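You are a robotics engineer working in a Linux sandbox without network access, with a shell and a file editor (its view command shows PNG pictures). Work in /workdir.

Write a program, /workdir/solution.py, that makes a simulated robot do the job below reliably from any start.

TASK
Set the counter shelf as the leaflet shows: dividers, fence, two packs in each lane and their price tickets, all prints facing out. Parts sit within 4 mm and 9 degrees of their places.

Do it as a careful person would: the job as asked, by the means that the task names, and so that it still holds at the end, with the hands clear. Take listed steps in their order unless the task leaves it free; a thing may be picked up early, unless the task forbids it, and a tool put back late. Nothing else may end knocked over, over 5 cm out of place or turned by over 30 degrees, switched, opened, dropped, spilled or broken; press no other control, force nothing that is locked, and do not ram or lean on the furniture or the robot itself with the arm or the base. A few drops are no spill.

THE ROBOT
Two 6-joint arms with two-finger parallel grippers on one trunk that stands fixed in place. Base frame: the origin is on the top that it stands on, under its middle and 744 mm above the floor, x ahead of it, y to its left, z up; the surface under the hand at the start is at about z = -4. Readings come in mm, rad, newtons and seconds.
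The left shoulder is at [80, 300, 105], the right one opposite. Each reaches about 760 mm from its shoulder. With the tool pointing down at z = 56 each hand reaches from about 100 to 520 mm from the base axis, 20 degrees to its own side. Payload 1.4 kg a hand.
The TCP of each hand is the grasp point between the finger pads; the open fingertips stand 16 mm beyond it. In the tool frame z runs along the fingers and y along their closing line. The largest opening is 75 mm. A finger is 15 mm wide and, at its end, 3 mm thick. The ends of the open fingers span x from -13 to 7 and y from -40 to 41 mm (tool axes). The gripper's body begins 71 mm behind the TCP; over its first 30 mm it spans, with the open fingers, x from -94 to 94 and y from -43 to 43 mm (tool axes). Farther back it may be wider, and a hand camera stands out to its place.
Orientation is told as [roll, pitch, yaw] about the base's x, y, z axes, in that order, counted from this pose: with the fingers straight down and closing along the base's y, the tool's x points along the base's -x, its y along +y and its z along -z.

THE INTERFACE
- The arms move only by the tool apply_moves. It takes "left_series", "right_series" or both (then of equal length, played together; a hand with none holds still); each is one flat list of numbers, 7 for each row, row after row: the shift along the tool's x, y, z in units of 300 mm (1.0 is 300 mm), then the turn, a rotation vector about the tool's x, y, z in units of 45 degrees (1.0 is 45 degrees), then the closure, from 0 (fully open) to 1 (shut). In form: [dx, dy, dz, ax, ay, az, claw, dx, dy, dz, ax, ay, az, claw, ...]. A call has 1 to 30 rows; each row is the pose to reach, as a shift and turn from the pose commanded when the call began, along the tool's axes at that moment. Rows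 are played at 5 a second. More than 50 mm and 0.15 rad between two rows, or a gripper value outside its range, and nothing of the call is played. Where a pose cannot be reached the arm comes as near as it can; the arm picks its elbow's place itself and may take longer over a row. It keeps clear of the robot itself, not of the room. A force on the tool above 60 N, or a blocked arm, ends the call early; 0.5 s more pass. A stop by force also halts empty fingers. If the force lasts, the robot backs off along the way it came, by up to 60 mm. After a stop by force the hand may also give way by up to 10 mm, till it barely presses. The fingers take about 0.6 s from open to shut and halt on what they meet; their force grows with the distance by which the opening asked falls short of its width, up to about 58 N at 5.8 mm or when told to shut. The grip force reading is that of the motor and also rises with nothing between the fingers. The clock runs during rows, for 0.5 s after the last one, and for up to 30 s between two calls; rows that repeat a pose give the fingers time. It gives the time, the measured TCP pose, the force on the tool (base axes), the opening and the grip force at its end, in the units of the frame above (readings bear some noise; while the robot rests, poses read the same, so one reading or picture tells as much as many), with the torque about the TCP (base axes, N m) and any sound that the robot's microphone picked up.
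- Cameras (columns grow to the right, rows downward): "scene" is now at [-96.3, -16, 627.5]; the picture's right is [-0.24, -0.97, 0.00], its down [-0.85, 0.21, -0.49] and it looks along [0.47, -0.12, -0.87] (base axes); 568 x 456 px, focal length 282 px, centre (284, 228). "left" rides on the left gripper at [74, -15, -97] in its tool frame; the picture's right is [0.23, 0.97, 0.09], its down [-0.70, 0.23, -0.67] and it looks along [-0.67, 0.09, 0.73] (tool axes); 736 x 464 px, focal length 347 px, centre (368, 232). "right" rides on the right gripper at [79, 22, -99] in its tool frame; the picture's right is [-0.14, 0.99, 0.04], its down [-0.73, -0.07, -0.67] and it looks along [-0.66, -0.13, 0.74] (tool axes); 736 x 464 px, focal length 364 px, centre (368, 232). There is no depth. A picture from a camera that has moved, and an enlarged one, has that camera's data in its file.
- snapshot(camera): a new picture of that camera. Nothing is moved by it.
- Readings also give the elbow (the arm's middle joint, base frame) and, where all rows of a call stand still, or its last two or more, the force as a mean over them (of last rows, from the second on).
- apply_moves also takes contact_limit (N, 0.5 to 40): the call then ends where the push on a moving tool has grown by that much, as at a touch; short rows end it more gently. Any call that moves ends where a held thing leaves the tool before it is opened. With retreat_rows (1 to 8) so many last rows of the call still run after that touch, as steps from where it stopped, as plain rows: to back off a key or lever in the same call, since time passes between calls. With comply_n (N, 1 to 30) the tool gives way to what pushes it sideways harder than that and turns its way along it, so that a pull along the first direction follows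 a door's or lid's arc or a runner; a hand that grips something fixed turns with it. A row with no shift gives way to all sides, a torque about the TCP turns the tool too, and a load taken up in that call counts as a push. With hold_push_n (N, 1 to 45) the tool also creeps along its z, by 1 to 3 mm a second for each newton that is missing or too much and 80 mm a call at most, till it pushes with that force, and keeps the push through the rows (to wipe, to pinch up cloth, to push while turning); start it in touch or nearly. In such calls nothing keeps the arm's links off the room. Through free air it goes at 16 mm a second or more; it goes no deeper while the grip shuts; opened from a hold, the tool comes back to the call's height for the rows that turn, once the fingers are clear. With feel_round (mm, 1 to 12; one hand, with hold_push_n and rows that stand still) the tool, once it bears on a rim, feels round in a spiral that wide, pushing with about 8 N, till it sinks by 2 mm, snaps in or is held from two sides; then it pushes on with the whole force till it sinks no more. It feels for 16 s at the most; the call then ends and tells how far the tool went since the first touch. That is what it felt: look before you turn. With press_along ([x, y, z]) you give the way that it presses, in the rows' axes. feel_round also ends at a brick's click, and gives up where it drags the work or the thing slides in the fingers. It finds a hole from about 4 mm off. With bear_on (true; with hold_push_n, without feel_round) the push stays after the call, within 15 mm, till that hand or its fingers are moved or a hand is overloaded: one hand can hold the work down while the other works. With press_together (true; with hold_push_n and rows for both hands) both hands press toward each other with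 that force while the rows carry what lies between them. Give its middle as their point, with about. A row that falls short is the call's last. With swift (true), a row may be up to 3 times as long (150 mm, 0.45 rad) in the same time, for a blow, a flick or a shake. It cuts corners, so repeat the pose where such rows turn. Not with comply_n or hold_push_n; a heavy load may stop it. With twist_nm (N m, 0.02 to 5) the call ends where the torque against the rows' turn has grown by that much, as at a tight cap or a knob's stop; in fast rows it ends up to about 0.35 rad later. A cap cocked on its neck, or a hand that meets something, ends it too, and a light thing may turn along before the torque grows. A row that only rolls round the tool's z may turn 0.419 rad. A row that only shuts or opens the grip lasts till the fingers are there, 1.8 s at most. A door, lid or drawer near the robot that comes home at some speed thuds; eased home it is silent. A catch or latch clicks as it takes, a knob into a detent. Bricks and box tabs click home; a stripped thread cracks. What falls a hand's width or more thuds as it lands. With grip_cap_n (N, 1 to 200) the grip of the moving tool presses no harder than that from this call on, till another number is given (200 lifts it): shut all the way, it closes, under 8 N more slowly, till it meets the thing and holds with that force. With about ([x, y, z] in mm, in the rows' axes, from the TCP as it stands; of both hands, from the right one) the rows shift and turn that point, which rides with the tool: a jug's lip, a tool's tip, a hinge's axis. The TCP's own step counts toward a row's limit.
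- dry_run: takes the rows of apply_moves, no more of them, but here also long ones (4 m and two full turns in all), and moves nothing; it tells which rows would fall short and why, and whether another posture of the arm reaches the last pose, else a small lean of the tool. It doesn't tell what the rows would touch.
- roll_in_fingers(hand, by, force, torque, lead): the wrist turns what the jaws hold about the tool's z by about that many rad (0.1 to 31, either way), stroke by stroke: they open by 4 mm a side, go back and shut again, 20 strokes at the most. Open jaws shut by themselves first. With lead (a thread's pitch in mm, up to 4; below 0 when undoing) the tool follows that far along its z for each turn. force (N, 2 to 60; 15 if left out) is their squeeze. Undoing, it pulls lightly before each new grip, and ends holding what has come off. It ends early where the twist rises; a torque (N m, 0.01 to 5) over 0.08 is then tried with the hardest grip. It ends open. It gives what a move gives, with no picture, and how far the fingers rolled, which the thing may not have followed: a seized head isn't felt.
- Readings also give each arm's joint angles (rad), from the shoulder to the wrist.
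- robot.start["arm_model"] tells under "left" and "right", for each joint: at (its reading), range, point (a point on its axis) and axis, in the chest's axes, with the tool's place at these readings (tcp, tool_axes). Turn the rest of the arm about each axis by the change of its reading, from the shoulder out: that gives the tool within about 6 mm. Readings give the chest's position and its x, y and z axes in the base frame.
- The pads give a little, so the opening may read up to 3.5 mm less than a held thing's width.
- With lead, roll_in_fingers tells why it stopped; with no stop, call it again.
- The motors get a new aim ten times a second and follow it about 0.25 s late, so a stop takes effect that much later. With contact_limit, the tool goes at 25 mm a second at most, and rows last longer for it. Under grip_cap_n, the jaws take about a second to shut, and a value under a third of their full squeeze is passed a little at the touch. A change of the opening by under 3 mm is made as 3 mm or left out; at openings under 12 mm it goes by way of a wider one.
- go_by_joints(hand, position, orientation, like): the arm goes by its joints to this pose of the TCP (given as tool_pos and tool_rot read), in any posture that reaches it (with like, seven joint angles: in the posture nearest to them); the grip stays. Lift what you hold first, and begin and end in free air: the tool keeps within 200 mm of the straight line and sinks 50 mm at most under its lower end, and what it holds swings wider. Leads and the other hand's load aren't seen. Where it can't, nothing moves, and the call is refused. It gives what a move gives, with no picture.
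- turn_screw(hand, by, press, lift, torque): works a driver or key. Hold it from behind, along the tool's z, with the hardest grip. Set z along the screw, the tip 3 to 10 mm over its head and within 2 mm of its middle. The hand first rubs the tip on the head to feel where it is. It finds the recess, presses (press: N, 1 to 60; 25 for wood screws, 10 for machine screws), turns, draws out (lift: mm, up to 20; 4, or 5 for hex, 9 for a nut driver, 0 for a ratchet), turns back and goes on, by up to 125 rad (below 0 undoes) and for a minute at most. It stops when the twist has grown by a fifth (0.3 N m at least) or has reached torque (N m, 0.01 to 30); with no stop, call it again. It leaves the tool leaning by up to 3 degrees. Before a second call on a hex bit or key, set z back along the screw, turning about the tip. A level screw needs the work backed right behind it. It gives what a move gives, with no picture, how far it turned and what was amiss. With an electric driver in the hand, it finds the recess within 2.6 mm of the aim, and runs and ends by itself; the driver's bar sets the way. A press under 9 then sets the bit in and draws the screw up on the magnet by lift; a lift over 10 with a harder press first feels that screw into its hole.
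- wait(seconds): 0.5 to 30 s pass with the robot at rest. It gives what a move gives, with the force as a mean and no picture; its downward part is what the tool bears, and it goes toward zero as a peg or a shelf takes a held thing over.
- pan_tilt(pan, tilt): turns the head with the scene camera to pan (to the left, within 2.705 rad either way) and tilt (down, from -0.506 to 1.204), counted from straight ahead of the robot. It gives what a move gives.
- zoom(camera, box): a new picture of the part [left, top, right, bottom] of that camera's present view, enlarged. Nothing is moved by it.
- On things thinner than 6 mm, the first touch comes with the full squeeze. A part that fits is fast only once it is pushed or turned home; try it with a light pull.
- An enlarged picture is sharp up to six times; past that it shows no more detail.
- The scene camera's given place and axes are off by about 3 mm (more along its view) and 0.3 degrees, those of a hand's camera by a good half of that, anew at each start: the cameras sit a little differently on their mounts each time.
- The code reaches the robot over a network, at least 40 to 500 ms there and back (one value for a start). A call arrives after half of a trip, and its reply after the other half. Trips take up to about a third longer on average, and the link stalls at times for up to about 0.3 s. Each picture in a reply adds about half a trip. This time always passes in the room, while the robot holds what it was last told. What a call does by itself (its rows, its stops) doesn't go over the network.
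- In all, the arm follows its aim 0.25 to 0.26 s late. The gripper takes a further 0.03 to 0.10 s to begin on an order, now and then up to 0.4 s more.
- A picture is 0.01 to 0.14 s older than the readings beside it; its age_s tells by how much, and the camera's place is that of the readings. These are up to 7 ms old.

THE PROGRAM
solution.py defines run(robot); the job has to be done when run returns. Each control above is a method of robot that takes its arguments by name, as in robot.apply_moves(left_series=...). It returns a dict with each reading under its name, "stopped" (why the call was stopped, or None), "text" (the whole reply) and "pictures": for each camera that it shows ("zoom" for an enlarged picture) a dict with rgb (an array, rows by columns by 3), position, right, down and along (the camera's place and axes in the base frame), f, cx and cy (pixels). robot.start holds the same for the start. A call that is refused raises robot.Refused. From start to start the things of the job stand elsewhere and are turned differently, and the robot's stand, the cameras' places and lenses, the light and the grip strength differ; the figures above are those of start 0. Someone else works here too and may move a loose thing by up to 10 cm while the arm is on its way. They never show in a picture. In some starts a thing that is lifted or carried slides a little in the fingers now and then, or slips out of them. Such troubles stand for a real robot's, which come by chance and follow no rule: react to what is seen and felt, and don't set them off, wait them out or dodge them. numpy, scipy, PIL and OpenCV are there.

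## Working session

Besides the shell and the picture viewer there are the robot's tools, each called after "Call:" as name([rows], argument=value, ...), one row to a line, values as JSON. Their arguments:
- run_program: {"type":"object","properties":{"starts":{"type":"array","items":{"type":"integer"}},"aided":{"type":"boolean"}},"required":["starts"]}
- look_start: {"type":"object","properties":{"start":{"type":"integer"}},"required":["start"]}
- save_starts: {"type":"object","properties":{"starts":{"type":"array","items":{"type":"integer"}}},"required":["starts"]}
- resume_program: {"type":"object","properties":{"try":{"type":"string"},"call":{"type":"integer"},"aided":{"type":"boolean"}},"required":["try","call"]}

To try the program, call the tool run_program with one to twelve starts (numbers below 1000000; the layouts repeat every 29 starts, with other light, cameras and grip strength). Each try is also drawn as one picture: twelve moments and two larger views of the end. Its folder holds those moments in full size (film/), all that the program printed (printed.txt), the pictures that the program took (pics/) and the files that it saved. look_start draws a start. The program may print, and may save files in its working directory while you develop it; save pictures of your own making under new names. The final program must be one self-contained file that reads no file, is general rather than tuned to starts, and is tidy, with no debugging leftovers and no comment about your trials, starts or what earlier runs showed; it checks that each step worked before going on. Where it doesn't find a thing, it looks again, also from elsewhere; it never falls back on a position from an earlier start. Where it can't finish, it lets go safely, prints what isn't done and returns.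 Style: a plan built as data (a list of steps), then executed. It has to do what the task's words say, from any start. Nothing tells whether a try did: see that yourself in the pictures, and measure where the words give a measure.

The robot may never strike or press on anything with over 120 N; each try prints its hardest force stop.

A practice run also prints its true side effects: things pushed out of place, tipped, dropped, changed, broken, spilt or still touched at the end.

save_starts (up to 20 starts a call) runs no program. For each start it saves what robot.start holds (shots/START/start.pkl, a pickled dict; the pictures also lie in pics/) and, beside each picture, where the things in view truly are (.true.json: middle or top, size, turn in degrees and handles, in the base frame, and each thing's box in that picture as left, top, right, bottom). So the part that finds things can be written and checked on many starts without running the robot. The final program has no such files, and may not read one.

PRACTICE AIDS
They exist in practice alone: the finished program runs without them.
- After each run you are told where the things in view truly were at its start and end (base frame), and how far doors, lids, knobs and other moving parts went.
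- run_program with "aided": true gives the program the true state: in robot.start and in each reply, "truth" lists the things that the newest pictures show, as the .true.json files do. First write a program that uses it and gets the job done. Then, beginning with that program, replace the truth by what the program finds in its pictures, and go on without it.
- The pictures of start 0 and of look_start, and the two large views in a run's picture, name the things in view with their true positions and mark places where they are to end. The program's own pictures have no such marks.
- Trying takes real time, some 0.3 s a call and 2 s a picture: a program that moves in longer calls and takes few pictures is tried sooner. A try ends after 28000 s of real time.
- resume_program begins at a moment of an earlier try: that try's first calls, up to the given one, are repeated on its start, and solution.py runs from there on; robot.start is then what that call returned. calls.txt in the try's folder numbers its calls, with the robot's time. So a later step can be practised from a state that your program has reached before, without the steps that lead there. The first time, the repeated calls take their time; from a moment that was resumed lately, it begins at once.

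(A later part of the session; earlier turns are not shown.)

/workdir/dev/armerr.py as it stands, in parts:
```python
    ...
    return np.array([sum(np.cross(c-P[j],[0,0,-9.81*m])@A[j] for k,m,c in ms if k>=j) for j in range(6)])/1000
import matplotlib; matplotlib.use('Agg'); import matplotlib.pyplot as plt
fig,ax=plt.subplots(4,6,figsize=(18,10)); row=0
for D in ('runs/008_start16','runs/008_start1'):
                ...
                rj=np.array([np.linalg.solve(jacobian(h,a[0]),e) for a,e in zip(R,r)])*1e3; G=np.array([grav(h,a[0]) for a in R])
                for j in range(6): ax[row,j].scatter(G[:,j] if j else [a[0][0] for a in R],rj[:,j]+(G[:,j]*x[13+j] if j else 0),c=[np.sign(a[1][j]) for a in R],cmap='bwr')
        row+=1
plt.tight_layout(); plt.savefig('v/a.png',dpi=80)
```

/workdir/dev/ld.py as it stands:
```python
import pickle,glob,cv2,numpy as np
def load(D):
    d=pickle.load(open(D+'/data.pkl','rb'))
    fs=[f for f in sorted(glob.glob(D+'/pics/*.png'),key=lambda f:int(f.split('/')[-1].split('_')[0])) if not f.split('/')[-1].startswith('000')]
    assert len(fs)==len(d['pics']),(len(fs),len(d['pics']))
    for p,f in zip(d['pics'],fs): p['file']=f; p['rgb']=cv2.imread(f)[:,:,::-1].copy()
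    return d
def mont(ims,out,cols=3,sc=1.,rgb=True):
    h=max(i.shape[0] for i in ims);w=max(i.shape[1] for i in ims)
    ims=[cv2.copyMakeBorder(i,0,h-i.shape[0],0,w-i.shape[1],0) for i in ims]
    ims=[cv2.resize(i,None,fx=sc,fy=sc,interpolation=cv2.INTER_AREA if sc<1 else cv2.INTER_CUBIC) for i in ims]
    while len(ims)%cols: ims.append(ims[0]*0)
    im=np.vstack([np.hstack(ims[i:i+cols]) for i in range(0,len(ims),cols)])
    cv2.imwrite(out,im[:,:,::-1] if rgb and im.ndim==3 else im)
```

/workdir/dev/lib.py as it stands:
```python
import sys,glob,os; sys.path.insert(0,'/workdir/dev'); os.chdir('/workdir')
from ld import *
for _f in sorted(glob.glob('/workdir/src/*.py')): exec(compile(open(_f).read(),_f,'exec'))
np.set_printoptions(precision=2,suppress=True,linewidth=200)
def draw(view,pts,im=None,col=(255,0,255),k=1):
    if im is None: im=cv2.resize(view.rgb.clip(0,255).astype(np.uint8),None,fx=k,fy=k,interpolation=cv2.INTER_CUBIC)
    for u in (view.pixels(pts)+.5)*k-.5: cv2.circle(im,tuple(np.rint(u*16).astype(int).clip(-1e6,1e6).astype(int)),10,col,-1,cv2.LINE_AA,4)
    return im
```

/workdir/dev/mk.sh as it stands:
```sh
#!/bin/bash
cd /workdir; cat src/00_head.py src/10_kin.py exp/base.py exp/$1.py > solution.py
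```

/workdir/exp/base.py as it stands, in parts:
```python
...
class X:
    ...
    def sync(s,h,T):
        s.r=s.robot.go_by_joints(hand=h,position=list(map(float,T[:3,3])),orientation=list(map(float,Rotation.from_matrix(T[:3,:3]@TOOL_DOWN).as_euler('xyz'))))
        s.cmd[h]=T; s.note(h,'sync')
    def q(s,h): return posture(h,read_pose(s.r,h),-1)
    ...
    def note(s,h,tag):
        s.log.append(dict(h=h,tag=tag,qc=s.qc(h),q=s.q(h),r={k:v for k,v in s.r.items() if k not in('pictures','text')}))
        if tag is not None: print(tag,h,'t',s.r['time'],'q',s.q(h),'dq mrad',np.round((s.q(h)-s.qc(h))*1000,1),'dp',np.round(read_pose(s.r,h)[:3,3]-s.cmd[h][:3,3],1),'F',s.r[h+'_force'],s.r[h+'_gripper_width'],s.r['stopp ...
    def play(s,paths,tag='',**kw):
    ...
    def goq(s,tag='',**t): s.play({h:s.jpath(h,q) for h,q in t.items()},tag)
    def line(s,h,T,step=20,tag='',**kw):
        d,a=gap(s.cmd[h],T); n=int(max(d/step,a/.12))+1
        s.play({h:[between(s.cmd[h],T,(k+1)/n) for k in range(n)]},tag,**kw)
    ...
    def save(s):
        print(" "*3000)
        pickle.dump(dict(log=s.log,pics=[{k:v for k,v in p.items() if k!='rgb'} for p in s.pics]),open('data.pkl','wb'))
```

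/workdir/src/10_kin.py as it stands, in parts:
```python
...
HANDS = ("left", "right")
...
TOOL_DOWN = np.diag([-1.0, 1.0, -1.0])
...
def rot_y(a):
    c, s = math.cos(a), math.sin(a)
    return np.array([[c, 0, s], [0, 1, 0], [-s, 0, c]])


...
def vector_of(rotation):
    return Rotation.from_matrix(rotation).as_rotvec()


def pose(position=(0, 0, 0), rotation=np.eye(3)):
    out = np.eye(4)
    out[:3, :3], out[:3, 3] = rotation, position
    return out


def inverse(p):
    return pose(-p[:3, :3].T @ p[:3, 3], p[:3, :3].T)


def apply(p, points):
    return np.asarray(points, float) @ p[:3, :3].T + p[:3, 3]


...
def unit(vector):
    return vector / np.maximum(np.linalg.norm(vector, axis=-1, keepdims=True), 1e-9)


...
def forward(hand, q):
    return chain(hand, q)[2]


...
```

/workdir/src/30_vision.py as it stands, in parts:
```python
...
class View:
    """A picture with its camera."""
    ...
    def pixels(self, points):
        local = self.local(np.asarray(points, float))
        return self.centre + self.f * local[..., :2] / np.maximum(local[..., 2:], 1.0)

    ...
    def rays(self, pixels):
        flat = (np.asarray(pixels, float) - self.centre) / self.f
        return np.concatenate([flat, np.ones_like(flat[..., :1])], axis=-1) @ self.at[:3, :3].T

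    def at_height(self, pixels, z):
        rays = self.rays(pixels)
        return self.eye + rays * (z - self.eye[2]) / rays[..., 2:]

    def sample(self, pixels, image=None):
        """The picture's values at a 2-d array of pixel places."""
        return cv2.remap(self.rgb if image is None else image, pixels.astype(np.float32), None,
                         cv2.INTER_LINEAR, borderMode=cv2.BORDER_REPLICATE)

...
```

View /workdir/v/a.png

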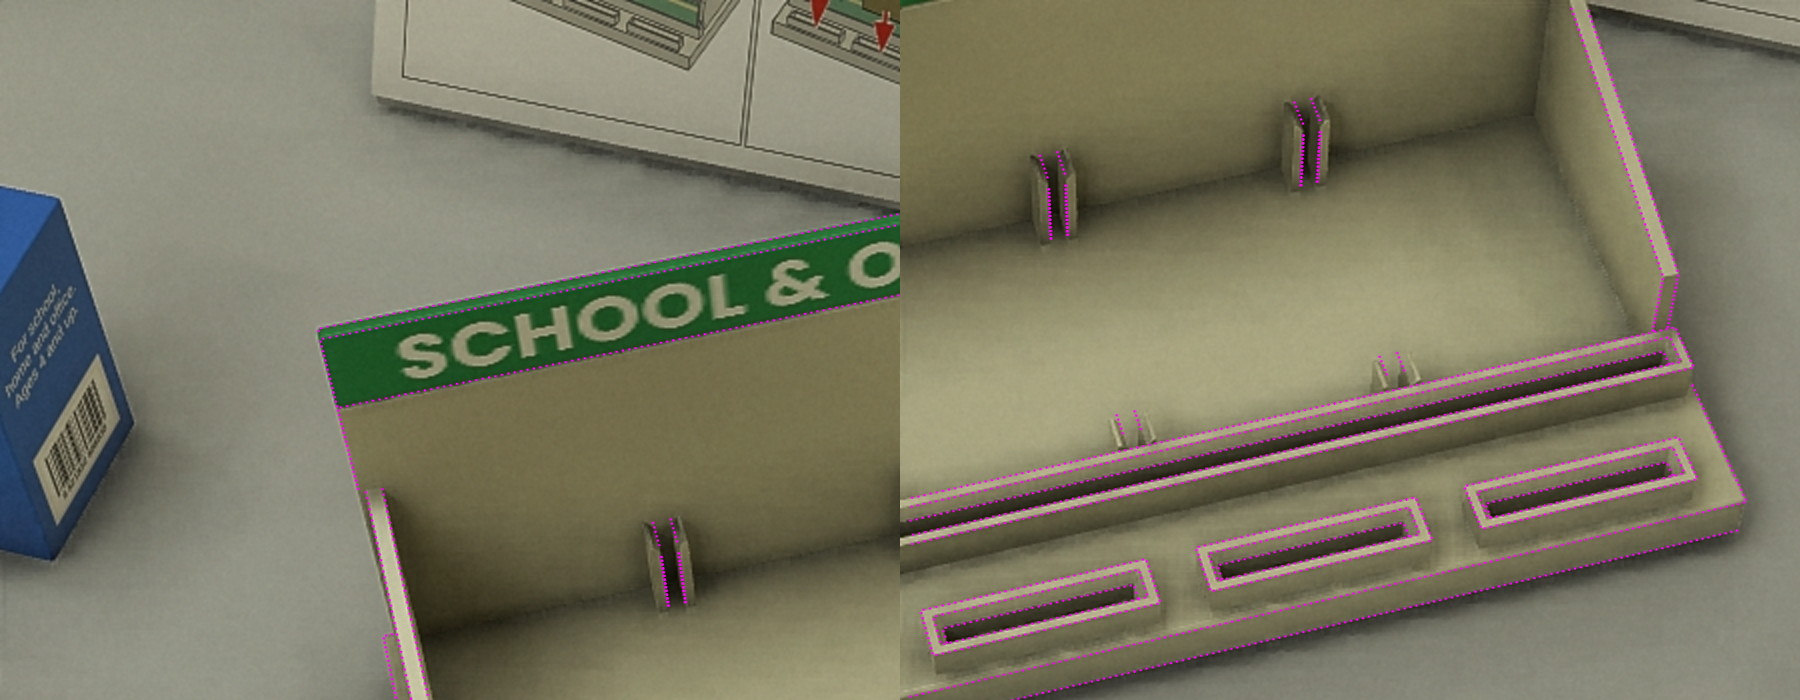

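```bash
cd /workdir; cat >> dev/lib.py <<'E'
def scat(x,y,c=None,w=260,h=200,title=''):
    im=np.full((h,w,3),255,np.uint8); x=np.array(x,float); y=np.array(y,float); cv2.rectangle(im,(0,0),(w-1,h-1),(0,0,0))
    fx=lambda v:int(10+(v-x.min())/(np.ptp(x)+1e-9)*(w-20)); fy=lambda v:int(h-18-(v-y.min())/(np.ptp(y)+1e-9)*(h-36))
    cv2.line(im,(fx(0),0),(fx(0),h),(200,200,200)) if x.min()<0<x.max() else 0; cv2.line(im,(0,fy(0)),(w,fy(0)),(200,200,200)) if y.min()<0<y.max() else 0
    for i in range(len(x)): cv2.circle(im,(fx(x[i]),fy(y[i])),2,(255,0,0) if c is None or c[i]>0 else (0,0,255),-1)
    cv2.putText(im,f'{title} y {y.min():.1f}..{y.max():.1f}',(3,12),0,.4,(0,0,0)); cv2.putText(im,f'x {x.min():.2f}..{x.max():.2f}',(3,h-4),0,.4,(0,0,0)); return im
E
python3 - <<'E'
s=open('/workdir/dev/armerr.py').read()
s=s.replace("import matplotlib; matplotlib.use('Agg'); import matplotlib.pyplot as plt\nfig,ax=plt.subplots(4,6,figsize=(18,10)); row=0","row=0;ims=[]")
s=s.replace("ax[row,j].scatter(","ims.append(scat(").replace(",cmap='bwr')","))").replace("plt.tight_layout(); plt.savefig('v/a.png',dpi=80)","mont(ims,'v/a.png',6)")
open('/workdir/dev/armerr.py','w').write(s)
E
python3 dev/armerr.py | sed 's/  */ /g'
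```

```text
runs/008_start16 left 36
 [] rms [0.66 0.86 0.92 2.98 3.25 3.01] []
 ['grav'] rms [0.72 0.77 0.84 3.03 2.44 2.96] [0.8 0.8 6.9 3.3 0. ]
 [ 1.9 -2.9 -9.3 -17.3 22.9 8.8 -0.2 1.1 -0.7 0.3 -1.8 -8.9 -4.1 -0.7]
 ['grav', 'gsign'] rms [0.72 0.77 0.82 2.97 2.31 2.95] [ 0.8 1.4 4.7 14.2 0. -1.5 2.5 -1.8]
 ['grav', 'move'] rms [0.59 0.52 0.82 2.72 2.58 1.99] [ 0.6 1.8 4.3 1.4 -0. -2.1 -0.5 -0.9 -0.7 -0.9 -1.6]
 ['grav', 'gain'] rms [0.72 0.71 0.83 2.99 2.36 2.64] [ 3.7 -1.9 8.3 -34. -0. -3.1 -22.6 -0.3 1.5 -14.5 -1.2]
 ['grav', 'lag'] rms [0.67 0.56 0.81 2.77 2.44 2.24] [ 0.6 1.8 5.8 2.3 -0. -2.6 -0.2 -0.7 0. -0.5 -2.3]
 ['grav', 'gsign', 'move'] rms [0.59 0.53 0.81 2.67 2.41 2. ] [ 0.6 2.2 2.1 9.7 -0. -0.2 2.6 -1.3 -2.1 -0.5 -0.9 -0.8 -0.7 -1.6]
runs/008_start16 right 36
 [] rms [0.58 0.86 1.42 3.43 3.28 3.03] []
 ['grav'] rms [0.67 0.78 1.31 2.9 3.36 2.98] [ 1.1 2.1 3.5 3.1 -0. ]
 [ 5.9 -0.3 -18.1 -15.9 -25.2 -17.3 0.2 -0.8 -1.3 2. -0.3 -6.6 -0.5 -0.4]
 ['grav', 'gsign'] rms [0.76 0.75 1.32 2.81 2.74 2.99] [ 1.1 3.2 -0.3 10. -0. -0.3 6.5 -1.1]
 ['grav', 'move'] rms [0.52 0.48 1.31 2.87 3.1 2.27] [ 0.8 2.8 1.3 0.7 0. -2.3 -0.6 -0.9 -0.5 -0.9 -1.3]
 ['grav', 'gain'] rms [0.66 0.72 1.33 2.84 3.1 2.81] [ 3.2 2. 4.7 -2.4 -0. -3.9 -17.9 -1.8 3.8 -2.5 -1.1]
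 ['grav', 'lag'] rms [0.57 0.63 1.31 2.88 3.19 2.53] [ 1. 2.8 2.1 -1.4 -0. -3.7 -0.3 -0.5 -0.3 -1.3 -1.6]
 ['grav', 'gsign', 'move'] rms [0.59 0.46 1.32 2.75 2.4 2.27] [ 0.8 3.9 -2.6 -2.2 0. 2.5 7. 0.4 -2.4 -0.4 -0.9 -0.5 -1. -1.3]
runs/008_start1 left 31
 [] rms [0.78 0.84 1.13 4.05 2.94 3.35] []
 ['grav'] rms [0.81 0.82 1.12 3.96 2.75 3.31] [0.5 0.7 3.9 4.4 0. ]
 [-2.9 -0.6 2.8 8.1 -3.7 55.7 1.5 -0.6 -2. -2. -4. 3.6 3.1 -1.8]
 ['grav', 'gsign'] rms [0.81 0.82 1.13 3.95 2.68 3.3 ] [ 0.5 1. 2.1 -2.7 0. -0.1 4.9 0.9]
 ['grav', 'move'] rms [0.75 0.53 1.11 3.63 2.61 2.55] [ 0.3 -0.4 0.4 -0.1 0. -2. -0.5 -0.7 -1.8 -1.6 -0.7]
 ['grav', 'gain'] rms [0.83 0.76 1.09 3.83 2.58 3.21] [ 7.8 -8.4 6.8 -89.4 0. -1.4 -55.4 -1.4 -2.2 -36.2 -0.9]
 ['grav', 'lag'] rms [0.77 0.57 1.1 3.76 2.5 2.64] [ 0.3 -1.1 2. -2.3 0. -4.8 0.2 0.2 -1.3 -1.5 -0.9]
 ['grav', 'gsign', 'move'] rms [0.76 0.53 1.11 3.64 2.49 2.56] [ 0.2 0.1 -1.7 2.6 0. 1.9 5.2 -0.5 -2.1 -0.5 -0.7 -1.8 -1.6 -0.7]
runs/008_start1 right 29
 [] rms [0.95 0.81 1.34 4.34 5.67 2.96] []
 ['grav'] rms [0.88 0.78 1.22 3.97 5.77 2.93] [1.1 2.7 6.9 9.1 0. ]
 [-18. -16. 8.1 6.6 15.3 1.7 -1.1 -1.8 -1.5 0. -2.8 1.5 5.2 -0.7]
 ['grav', 'gsign'] rms [0.88 0.78 1.22 3.97 5.77 2.93] [ 1.1 2.7 6.9 9.1 0. -8. -0. 0. ]
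 ['grav', 'move'] rms [0.86 0.46 1.15 4.08 5.48 2.14] [ 1.3 5.7 7.4 0.2 0. -2.1 -0.7 -0.2 1. -2.2 -0.8]
 ['grav', 'gain'] rms [0.88 0.78 1.21 4.1 5.52 2.93] [-0. 8. 17.1 13.3 0. -2. 7.9 -1.2 19.3 1.3 -0.1]
 ['grav', 'lag'] rms [0.86 0.41 1.21 4.01 5.44 2.08] [ 1.1 5.7 4.5 2.1 0. -4.2 -0.7 -0.9 0. -2.2 -1.3]
 ['grav', 'gsign', 'move'] rms [0.86 0.46 1.15 4.07 5.49 2.15] [ 1.3 5.7 7.4 2.1 0. -5.9 -0.1 -0.3 -2.1 -0.7 -0.2 0.9 -2.3 -0.8]
```

View /workdir/v/a.png

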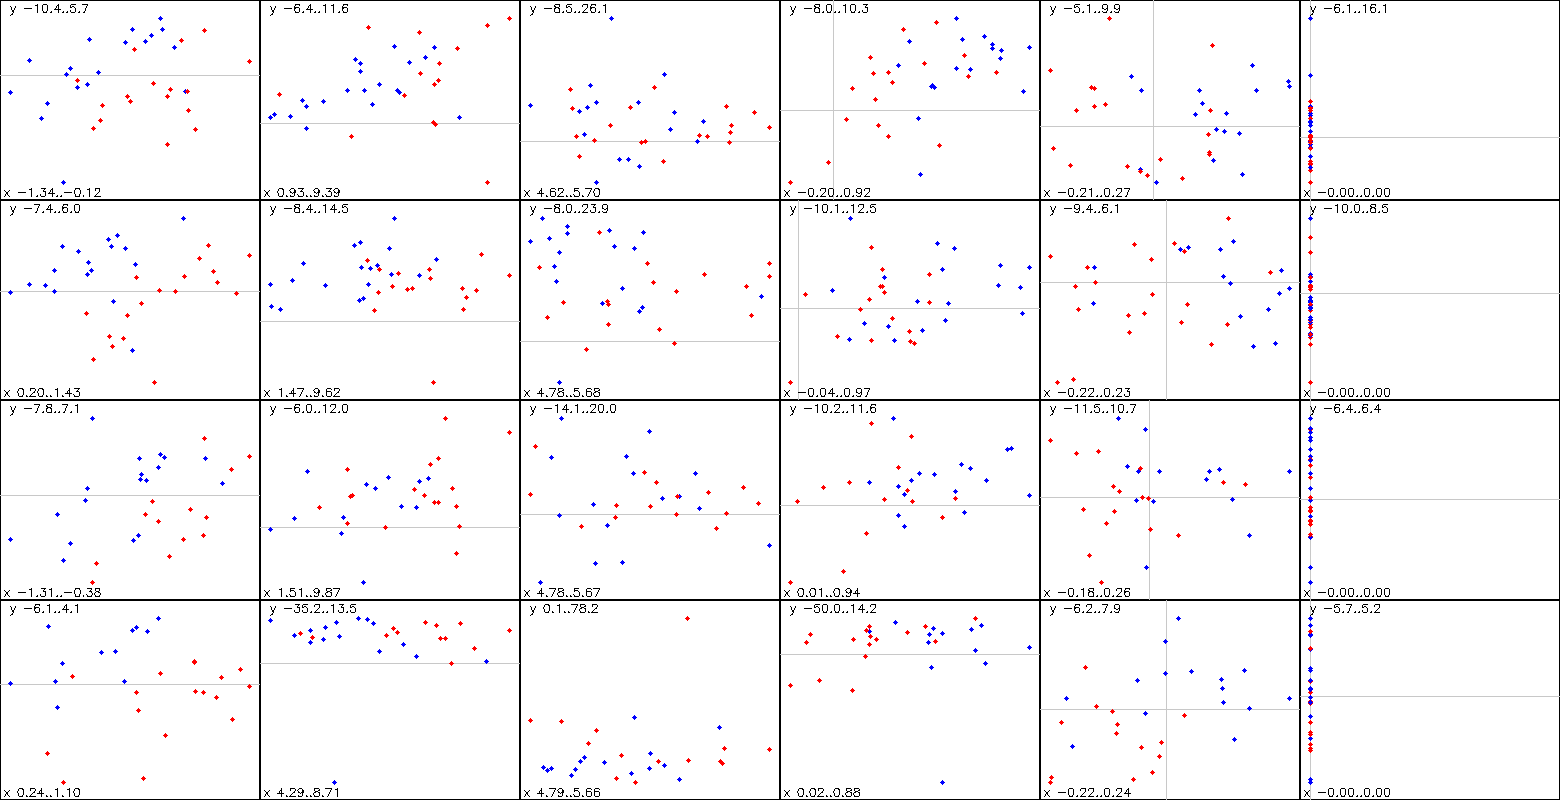

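```bash
cd /workdir
python3 - <<'E'
import sys; sys.path.insert(0,'dev')
from lib import *
d=load('runs/008_start16')
P=[p for p in d['pics'] if p['tag']=='fingers']
print([p['width'] for p in P])
g=lambda a:(255*(a/255.)**.55).astype(np.uint8)
mont([g(P[i]['rgb'][150:,50:700]) for i in (0,3,5,8)],'v/a.png',2,1.4)
P=[p for p in d['pics'] if p['tag']=='grip']
ims=[]
for p in P[1::2]:
    v=View(p); q=p['q']['left']+np.array([1.9,-2.9+3,-9.3+4,-17.3+6,22.9,8.8])*.001
    T=forward('left',q); v.rgb=g(p['rgb']).astype(np.float32)
    im=None
    ln=lambda a,b:np.linspace(a,b,int(np.linalg.norm(np.subtract(a,b))/3)+1)
    for a,b in [((-44,0,-240),(-44,0,-71)),((-94,-43,-71),(6,-43,-71)),((-94,43,-71),(6,43,-71)),((6,-43,-71),(6,43,-71)),((-94,-43,-71),(-94,43,-71)),((0,-38,0),(0,-38,16)),((0,38,0),(0,38,16)),((-44,0,-166),(-44-90*math.cos(q[5]),90*math.sin(q[5])*-1,-166))]:
        im=draw(v,apply(T,ln(a,b)),im)
    ims.append(im[:380,50:450])
mont(ims,'v/b.png',3,1.5)
E
```

```text
[{'left': 75.0, 'right': 75.0}, {'left': 37.9, 'right': 75.0}, {'left': 4.0, 'right': 75.0}, {'left': 0.0, 'right': 75.0}, {'left': 75.0, 'right': 75.0}, {'left': 75.0, 'right': 75.0}, {'left': 75.0, 'right': 37.9}, {'left': 75.0, 'right': 4.0}, {'left': 75.0, 'right': 0.0}, {'left': 75.0, 'right': 75.0}]
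```

View /workdir/v/a.png

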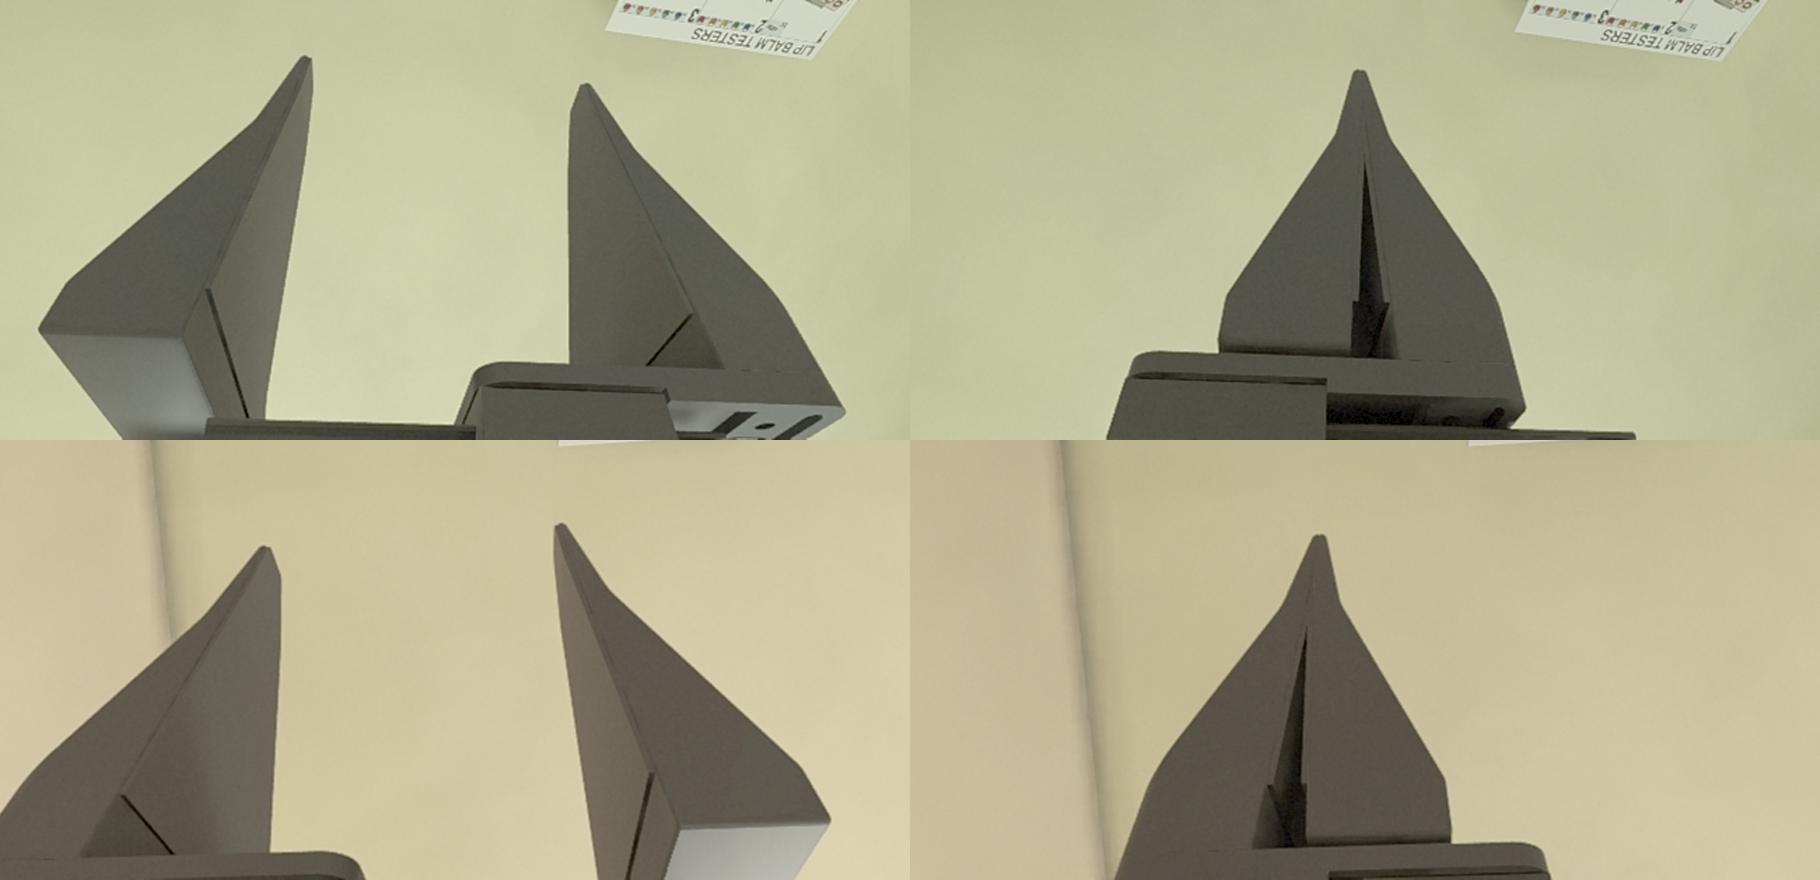

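View /workdir/v/b.png

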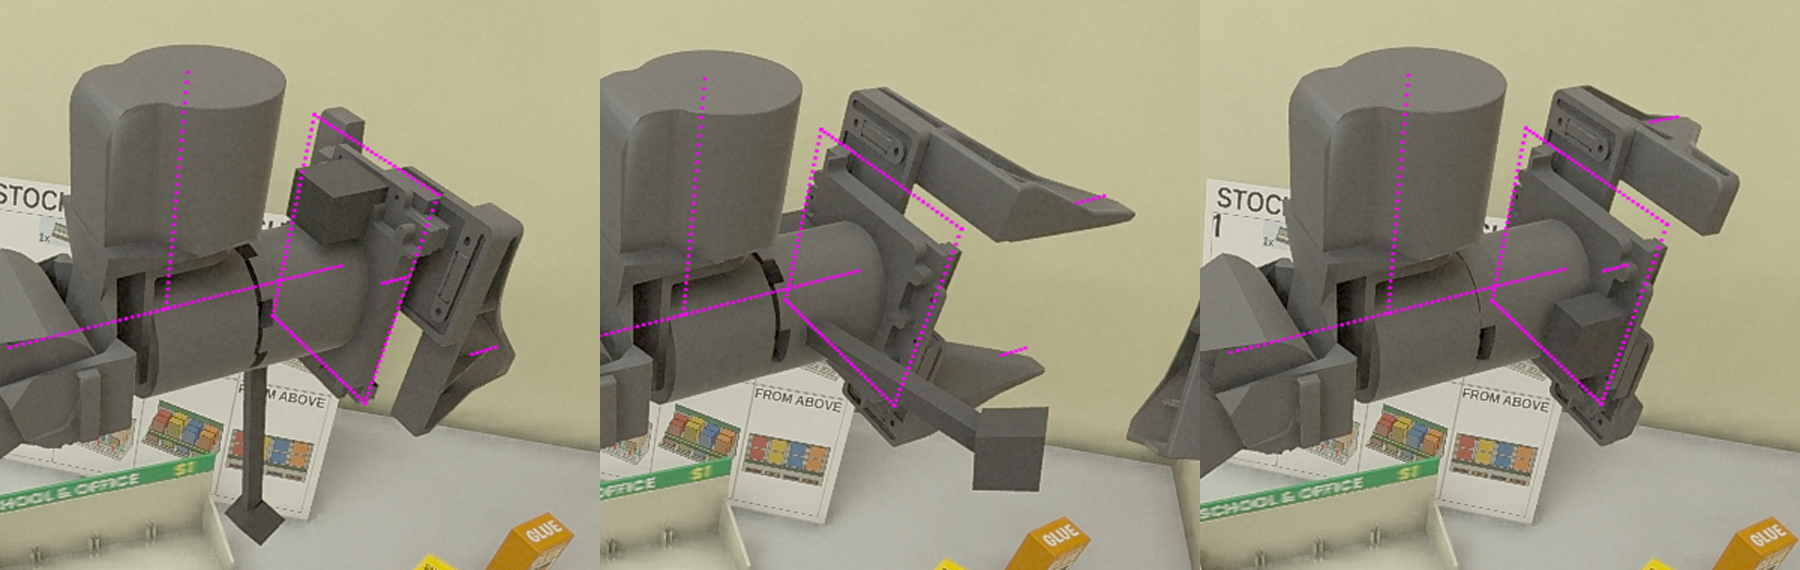

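```bash
cd /workdir; python3 - <<'E'
import sys; sys.path.insert(0,'dev')
from lib import *
d=load('runs/008_start16')
P=[p for p in d['pics'] if p['tag']=='fingers']
V=[]
for i,c in ((0,[-.2,1.1,-.7]),(3,[-.2,1.1,-.7]),(5,[.2,-.8,-1.3]),(8,[.2,-.8,-1.3])):
    p=P[i]; V.append(View(p,pose(c)@inverse(p['tool'][p['cam']])))
def ray(u,v):
    k=(u>=910)+2*(v>=440); uv=np.array([u%910/1.4+50,v%440/1.4+150])-.15
    return V[k].eye,unit(V[k].rays(uv)),37.5*(k%2==0)
def tri(g,*uvs):
    A=np.zeros((3,3));b=np.zeros(3)
    for uv in uvs:
        e,r,w=ray(*uv); e=e-[0,g*w,0]; M=np.eye(3)-np.outer(r,r); A+=M;b+=M@e
    return np.linalg.solve(A,b)*[1,g,1]
def pl(g,uv,y):
    e,r,w=ray(*uv); return (e+r*(g*(w+y)-e[1])/r[1])[[0,2]]
for n,a in dict(tip=[(-1,(306,57),(1356,71),(265,546),(1316,535)),(1,(585,83),(1363,71),(561,524),(1323,535))],knee=[(-1,(257,121),(1336,134),(208,612),(1284,604)),(1,(636,150),(1391,140),(608,592),(1340,603))],
  sh=[(-1,(66,283),(1227,295),(35,772),(1160,765)),(1,(775,293),(1497,297),(803,765),(1445,778))],base=[(-1,(38,328),(1218,342)),(1,(831,820),(1451,832))],ib=[(-1,(183,338),(1351,350)),(1,(680,827),(1307,838))],
  groove=[(-1,(207,289),(1354,302),(122,796),(1269,786)),(1,(692,314),(1388,304),(652,773),(1303,784))],corner=[(-1,(313,92),(281,578)),(1,(571,112),(555,560))],gapstart=[(1,(1365,160),(1307,625))],
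  plate=[(1,(845,410),(1525,412)),(1,(490,363),(1145,352))]).items(): print(n,[tri(*x) for x in a])
for y in (0,1,2,3): print(y,pl(-1,(281,578),y),pl(-1,(277,720),y),pl(-1,(270,850),y),pl(1,(571,112),y),pl(1,(568,240),y),pl(1,(570,364),y))
# overlay in scene zooms
g=lambda a:(255*(a/255.)**.5).astype(np.uint8)
ims=[]
for D,off in (('runs/008_start16',[1.9,0,-5,-11,23,9]),('runs/007_start16',[1.9,0,-5,-11,23,9])):
  for p in [p for p in load(D)['pics'] if p['box'] is not None and p['tag'] in('grip','')][-2:][:1]:
    v=View(p); T=forward('left',p['q']['left']+np.array(off)*.001)
    for y in (-39,39):
        X,Z=np.meshgrid(np.arange(-110,110,.5),np.arange(-130,40,.5))
        im=g(v.sample(v.pixels(apply(T,np.stack([X,X*0+y,Z],-1)))))
        for a in range(-100,101,20): cv2.putText(im,str(a),((a+110)*2-8,10),0,.3,(255,0,0))
        for b in range(-120,40,20):
            cv2.putText(im,str(b),(0,(b+130)*2+3),0,.3,(255,0,0))
            for a in range(-100,101,20): cv2.circle(im,((a+110)*2,(b+130)*2),1,(255,0,255),-1)
        ims.append(im)
mont(ims,'v/a.png',2,1.5)
E
```

```text
tip [array([ 6.66,  0.52, 12.99]), array([ 6.46,  1.47, 13.15])]
knee [array([  6.88,   5.78, -13.47]), array([  7.07,   6.92, -14.56])]
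sh [array([  5.04,  23.35, -51.93]), array([  4.47,  24.61, -52.14])]
base [array([  8.67,  22.91, -63.66]), array([  7.78,  23.89, -63.71])]
ib [array([  8.55,   3.16, -64.11]), array([  8.69,   4.36, -64.29])]
groove [array([  7.8 ,   2.48, -55.93]), array([  8.07,   3.07, -56.17])]
corner [array([-4.1 , -0.9 , 12.25]), array([-4.92,  0.57, 13.39])]
gapstart [array([  8.16,   0.55, -22.32])]
plate [array([  6.22,  22.97, -70.66]), array([  7.32, -33.13, -65.24])]
0 [-5.2  14.39] [-29.07 -15.  ] [-46.33 -39.51] [-3.78 12.21] [-27.56 -15.42] [-45.22 -41.55]
1 [-6.73 16.41] [-31.02 -13.51] [-48.59 -38.45] [-5.5  14.43] [-29.76 -13.75] [-47.78 -40.39]
2 [-8.26 18.43] [-32.97 -12.01] [-50.85 -37.39] [-7.23 16.66] [-31.96 -12.07] [-50.33 -39.24]
3 [-9.79 20.45] [-34.93 -10.52] [-53.11 -36.33] [-8.96 18.88] [-34.16 -10.4 ] [-52.89 -38.09]
```

View /workdir/v/a.png

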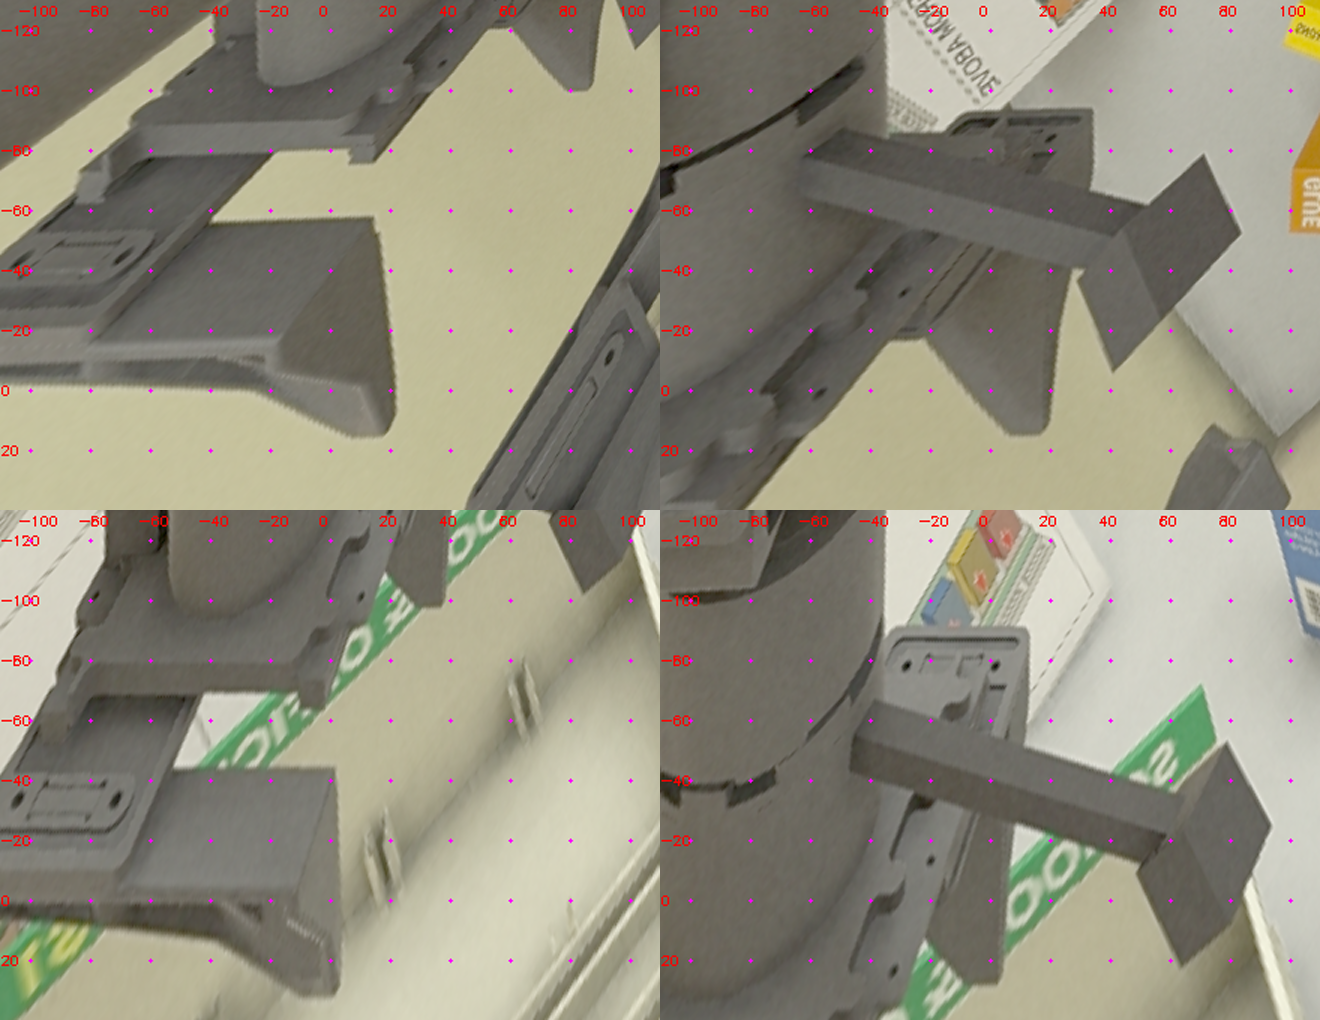

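```bash
cd /workdir
python3 - <<'E'
import sys; sys.path.insert(0,'dev')
from lib import *
d=load('runs/008_start16')
for h in HANDS:
    M=[inverse(p['tool'][h])@View(p).at for p in d['pics'] if p['cam']==h]
    print(h,np.std([m[:3,3] for m in M],0),np.std([vector_of(m[:3,:3]@M[0][:3,:3].T) for m in M],0)*1e3)
    E=[]
    for l in d['log']:
        if l['h']==h:
            j=np.array(l['r'][h+'_joint angles']); g=1 if h=='left' else -1
            q=np.array([-g*j[0],j[1],j[3],j[4],g*(j[5]-math.pi/2),g*j[6]]); T=forward(h,q); T2=forward(h,l['q'])
            E.append([*(q-l['q'])*1e3,*(T[:3,3]-T2[:3,3]),*vector_of(T[:3,:3]@T2[:3,:3].T)*1e3])
    print(np.mean(E,0),'\n',np.std(E,0))
v=View(d['pics'][0])
print('pole',v.at_height(np.array([[289,363],[263,363],[316,363],[289,340]]),0))
print('leaflet',v.at_height(np.array([[232,168],[358,191]]),0),'table',v.at_height(np.array([[480,170],[523,350],[0,372]]),0))
E
cat > exp/e3.py <<'E'
def run(robot):
    x=X(robot)
    rng=np.random.default_rng(1)
    D=np.array([4,16,13,11,12,10])*.001
    try:
        for h in HANDS: x.sync(h,pose(x.cmd[h][:3,3]+[0,0,20],rot_y(-.1)@TOOL_DOWN))
        Q={'left':np.array([-.5,.3,1.2,1.3,.2,.5]),'right':np.array([-.2,.15,1.35,1.3,.2,-1.5])}
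        x.goq(**Q)
        for name in ('plain','d1_8','d1.5_8','d2_8','d3_8','d1.5_16','d2_16','d3_16','e1.5_16','e2_16','d4_16'):
            for i in range(14):
                tq={h:Q[h]+rng.uniform(-1,1,6)*.015 for h in HANDS}
                seq=[0]
                if name!='plain':
                    a,n=name[1:].split('_'); a=float(a); n=int(n)
                    seq=[0]+[a*(1-.7*k/n)*(-1)**(k if name[0]=='d' else k//2) for k in range(n)]+[0]
                x.play({h:[forward(h,tq[h]+s*D*[1,1,-1,1,1,1]) for s in seq] for h in HANDS},None)
                x.log[-1]['tag']=x.log[-2]['tag']=name
        for i in range(4):
            x.r=robot.wait(seconds=2); x.note('left','wait')
    finally: x.save()
E
dev/mk.sh e3; cat > dev/a3.py <<'E'
from lib import *
for D in sorted(glob.glob('runs/*'))[-2:]:
    L=pickle.load(open(D+'/data.pkl','rb'))['log']
    for h in HANDS:
        print(D,h)
        for name in dict.fromkeys(l['tag'] for l in L):
            ls=[l for l in L if l['tag']==name and l['h']==h]
            if len(ls)<5: continue
            E=np.array([l['q']-l['qc'] for l in ls])*1e3; P=np.array([forward(h,l['q'])[:3,3]-forward(h,l['qc'])[:3,3] for l in ls])
            print(' ',name,E.mean(0).round(0),E.std(0).round(1),P.std(0).round(1),round((ls[-1]['r']['time']-ls[0]['r']['time'])/(len(ls)-1),1))
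E
```

```text
left [0.19 0.23 0.25] [0.87 1.01 0.74]
[ 0.32 -0.06 -0.22  0.33 -0.25 -0.33 -0.03  0.07  0.08 -0.06 -0.06 -0.07] 
 [1.44 1.   1.17 1.33 1.41 1.24 0.25 0.21 0.32 0.89 1.14 0.91]
right [0.2  0.22 0.19] [1.41 0.87 1.23]
[-0.2   0.21 -0.22  0.02  0.2   0.01  0.03  0.03  0.01  0.14  0.11 -0.1 ] 
 [0.87 0.91 1.36 1.22 1.01 1.13 0.2  0.22 0.18 0.81 0.86 1.  ]
pole [[ 14.13  -0.64   0.  ]
 [ 10.7   53.84   0.  ]
 [ 17.7  -57.21   0.  ]
 [ 59.94   1.72   0.  ]]
leaflet [[ 594.18  220.22    0.  ]
 [ 515.71 -190.95    0.  ]] table [[ 636.52 -604.88    0.  ]
 [  71.2  -502.1     0.  ]
 [ -40.24  593.79    0.  ]]
```

Call:
run_program(starts=[16,9], aided=true)

```text
start 16: the program crashed; ended at 454 s after 144 calls; force stops 0; side effects: none; picture: runs/009_start16/film.png
truly, at the start (base frame, mm): counter shelf middle [373.0, 41.0, 59.0], turned -71.0 degrees; shelf divider middle [330.0, 353.0, 27.0], turned -102.0 degrees; shelf divider middle [334.0, 324.0, 27.0], turned -111.0 degrees; shelf divider middle [300.0, 299.0, 27.0], turned -111.0 degrees; front fence middle [234.0, 75.0, 21.0], turned -102.0 degrees; tape pack middle [183.0, 117.0, 36.0], turned -103.0 degrees; tape pack middle [248.0, -285.0, 36.0], turned -173.0 degrees; red price ticket middle [194.0, -144.0, 21.0], turned -102.0 degrees; crayon box middle [353.0, -272.0, 44.0], turned 49.0 degrees; crayon box middle [237.0, 396.0, 44.0], turned 72.0 degrees; yellow price ticket middle [197.0, -228.0, 21.0], turned -87.0 degrees; chalk box middle [447.0, 289.0, 40.0], turned 168.0 degrees; chalk box middle [296.0, -165.0, 40.0], turned 60.0 degrees; blue price ticket middle [225.0, -142.0, 21.0], turned -85.0 degrees; glue stick pack middle [423.0, 408.0, 42.0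], turned 95.0 degrees; glue stick pack middle [419.0, -383.0, 42.0], turned -60.0 degrees
truly, at the end (base frame, mm): counter shelf middle [384.0, -11.0, 59.0], turned -71.0 degrees; shelf divider middle [330.0, 353.0, 27.0], turned -102.0 degrees; shelf divider middle [334.0, 324.0, 27.0], turned -111.0 degrees; shelf divider middle [300.0, 299.0, 27.0], turned -111.0 degrees; front fence middle [234.0, 75.0, 21.0], turned -102.0 degrees; tape pack middle [183.0, 117.0, 36.0], turned -103.0 degrees; tape pack middle [248.0, -285.0, 36.0], turned -173.0 degrees; red price ticket middle [194.0, -144.0, 21.0], turned -102.0 degrees; crayon box middle [353.0, -272.0, 44.0], turned 49.0 degrees; crayon box middle [237.0, 396.0, 44.0], turned 72.0 degrees; yellow price ticket middle [197.0, -228.0, 21.0], turned -87.0 degrees; chalk box middle [447.0, 289.0, 40.0], turned 168.0 degrees; chalk box middle [296.0, -165.0, 40.0], turned 60.0 degrees; blue price ticket middle [225.0, -142.0, 21.0], turned -85.0 degrees; glue stick pack middle [423.0, 408.0, 42.0], turned 95.0 degrees; glue stick pack middle [419.0, -383.0, 42.0], turned -60.0 degrees
                                                                                                                                                                                                                                                                                                                                                                                                                                                                                                                                                                                                                                                                                                                                                                                                                                                                                                                                                                                                                                                                                                                                                                                                                                                                                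                                                                                                                                                                                                                                                                                                                                                                                                                        
Traceback (most recent call last):
  File "solution.py", line 206, in run
    x.play({h:[forward(h,tq[h]+s*D*[1,1,-1,1,1,1]) for s in seq] for h in HANDS},None)
    ~~~~~~^^^^^^^^^^^^^^^^^^^^^^^^^^^^^^^^^^^^^^^^^^^^^^^^^^^^^^^^^^^^^^^^^^^^^^^^^^^^
  File "solution.py", line 163, in play
    s.r=s.robot.apply_moves(**args,**kw); s.cmd.update(last)
        ~~~~~~~~~~~~~~~~~~~^^^^^^^^^^^^^
Refused: row 3 steps farther than a row can; nothing moved

start 9: the program crashed; ended at 498 s after 144 calls; force stops 0; side effects: none; picture: runs/009_start9/film.png
truly, at the start (base frame, mm): counter shelf middle [335.0, -23.0, 62.0], turned -95.0 degrees; shelf divider middle [276.0, 288.0, 27.0], turned -90.0 degrees; shelf divider middle [265.0, 246.0, 27.0], turned -96.0 degrees; shelf divider middle [266.0, 223.0, 27.0], turned -92.0 degrees; front fence middle [222.0, 10.0, 21.0], turned -92.0 degrees; tape pack middle [157.0, 104.0, 37.0], turned -153.0 degrees; tape pack middle [437.0, -260.0, 37.0], turned 141.0 degrees; red price ticket middle [228.0, -291.0, 21.0], turned -82.0 degrees; crayon box middle [493.0, 145.0, 45.0], turned -103.0 degrees; crayon box middle [330.0, -345.0, 45.0], turned -101.0 degrees; yellow price ticket middle [276.0, -225.0, 21.0], turned -92.0 degrees; chalk box middle [370.0, 405.0, 41.0], turned -169.0 degrees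; chalk box middle [308.0, 348.0, 41.0], turned 25.0 degrees; blue price ticket middle [239.0, -206.0, 21.0], turned -104.0 degrees; glue stick pack middle [472.0, -67.0, 43.0], turned -81.0 degrees; glue stick pack middle [143.0, -28.0, 43.0], turned -178.0 degrees
truly, at the end (base frame, mm): counter shelf middle [335.0, -23.0, 62.0], turned -95.0 degrees; shelf divider middle [276.0, 288.0, 27.0], turned -90.0 degrees; shelf divider middle [265.0, 246.0, 27.0], turned -96.0 degrees; shelf divider middle [266.0, 223.0, 27.0], turned -92.0 degrees; front fence middle [222.0, 10.0, 21.0], turned -92.0 degrees; tape pack middle [157.0, 104.0, 37.0], turned -153.0 degrees; tape pack middle [437.0, -260.0, 37.0], turned 141.0 degrees; red price ticket middle [228.0, -291.0, 21.0], turned -82.0 degrees; crayon box middle [493.0, 145.0, 45.0], turned -103.0 degrees; crayon box middle [330.0, -345.0, 45.0], turned -101.0 degrees; yellow price ticket middle [276.0, -225.0, 21.0], turned -92.0 degrees; chalk box middle [370.0, 405.0, 41.0], turned -169.0 degrees; chalk box middle [308.0, 348.0, 41.0], turned 25.0 degrees; blue price ticket middle [239.0, -206.0, 21.0], turned -104.0 degrees; glue stick pack middle [472.0, -67.0, 43.0], turned -81.0 degrees; glue stick pack middle [143.0, -28.0, 43.0], turned -178.0 degrees
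                                                                                                                                                                                                                                                                                                                                                                                                                                                                                                                                                                                                                                                                                                                                                                                                                                                                                                                                                                                                                                                                                                                                                                                                                                                                                                                                                                                                                                                                                                                                                                                                                                                                                                        
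Traceback (most recent call last):
  File "solution.py", line 206, in run
    x.play({h:[forward(h,tq[h]+s*D*[1,1,-1,1,1,1]) for s in seq] for h in HANDS},None)
    ~~~~~~^^^^^^^^^^^^^^^^^^^^^^^^^^^^^^^^^^^^^^^^^^^^^^^^^^^^^^^^^^^^^^^^^^^^^^^^^^^^
  File "solution.py", line 163, in play
    s.r=s.robot.apply_moves(**args,**kw); s.cmd.update(last)
        ~~~~~~~~~~~~~~~~~~~^^^^^^^^^^^^^
Refused: row 3 steps farther than a row can; nothing moved
```

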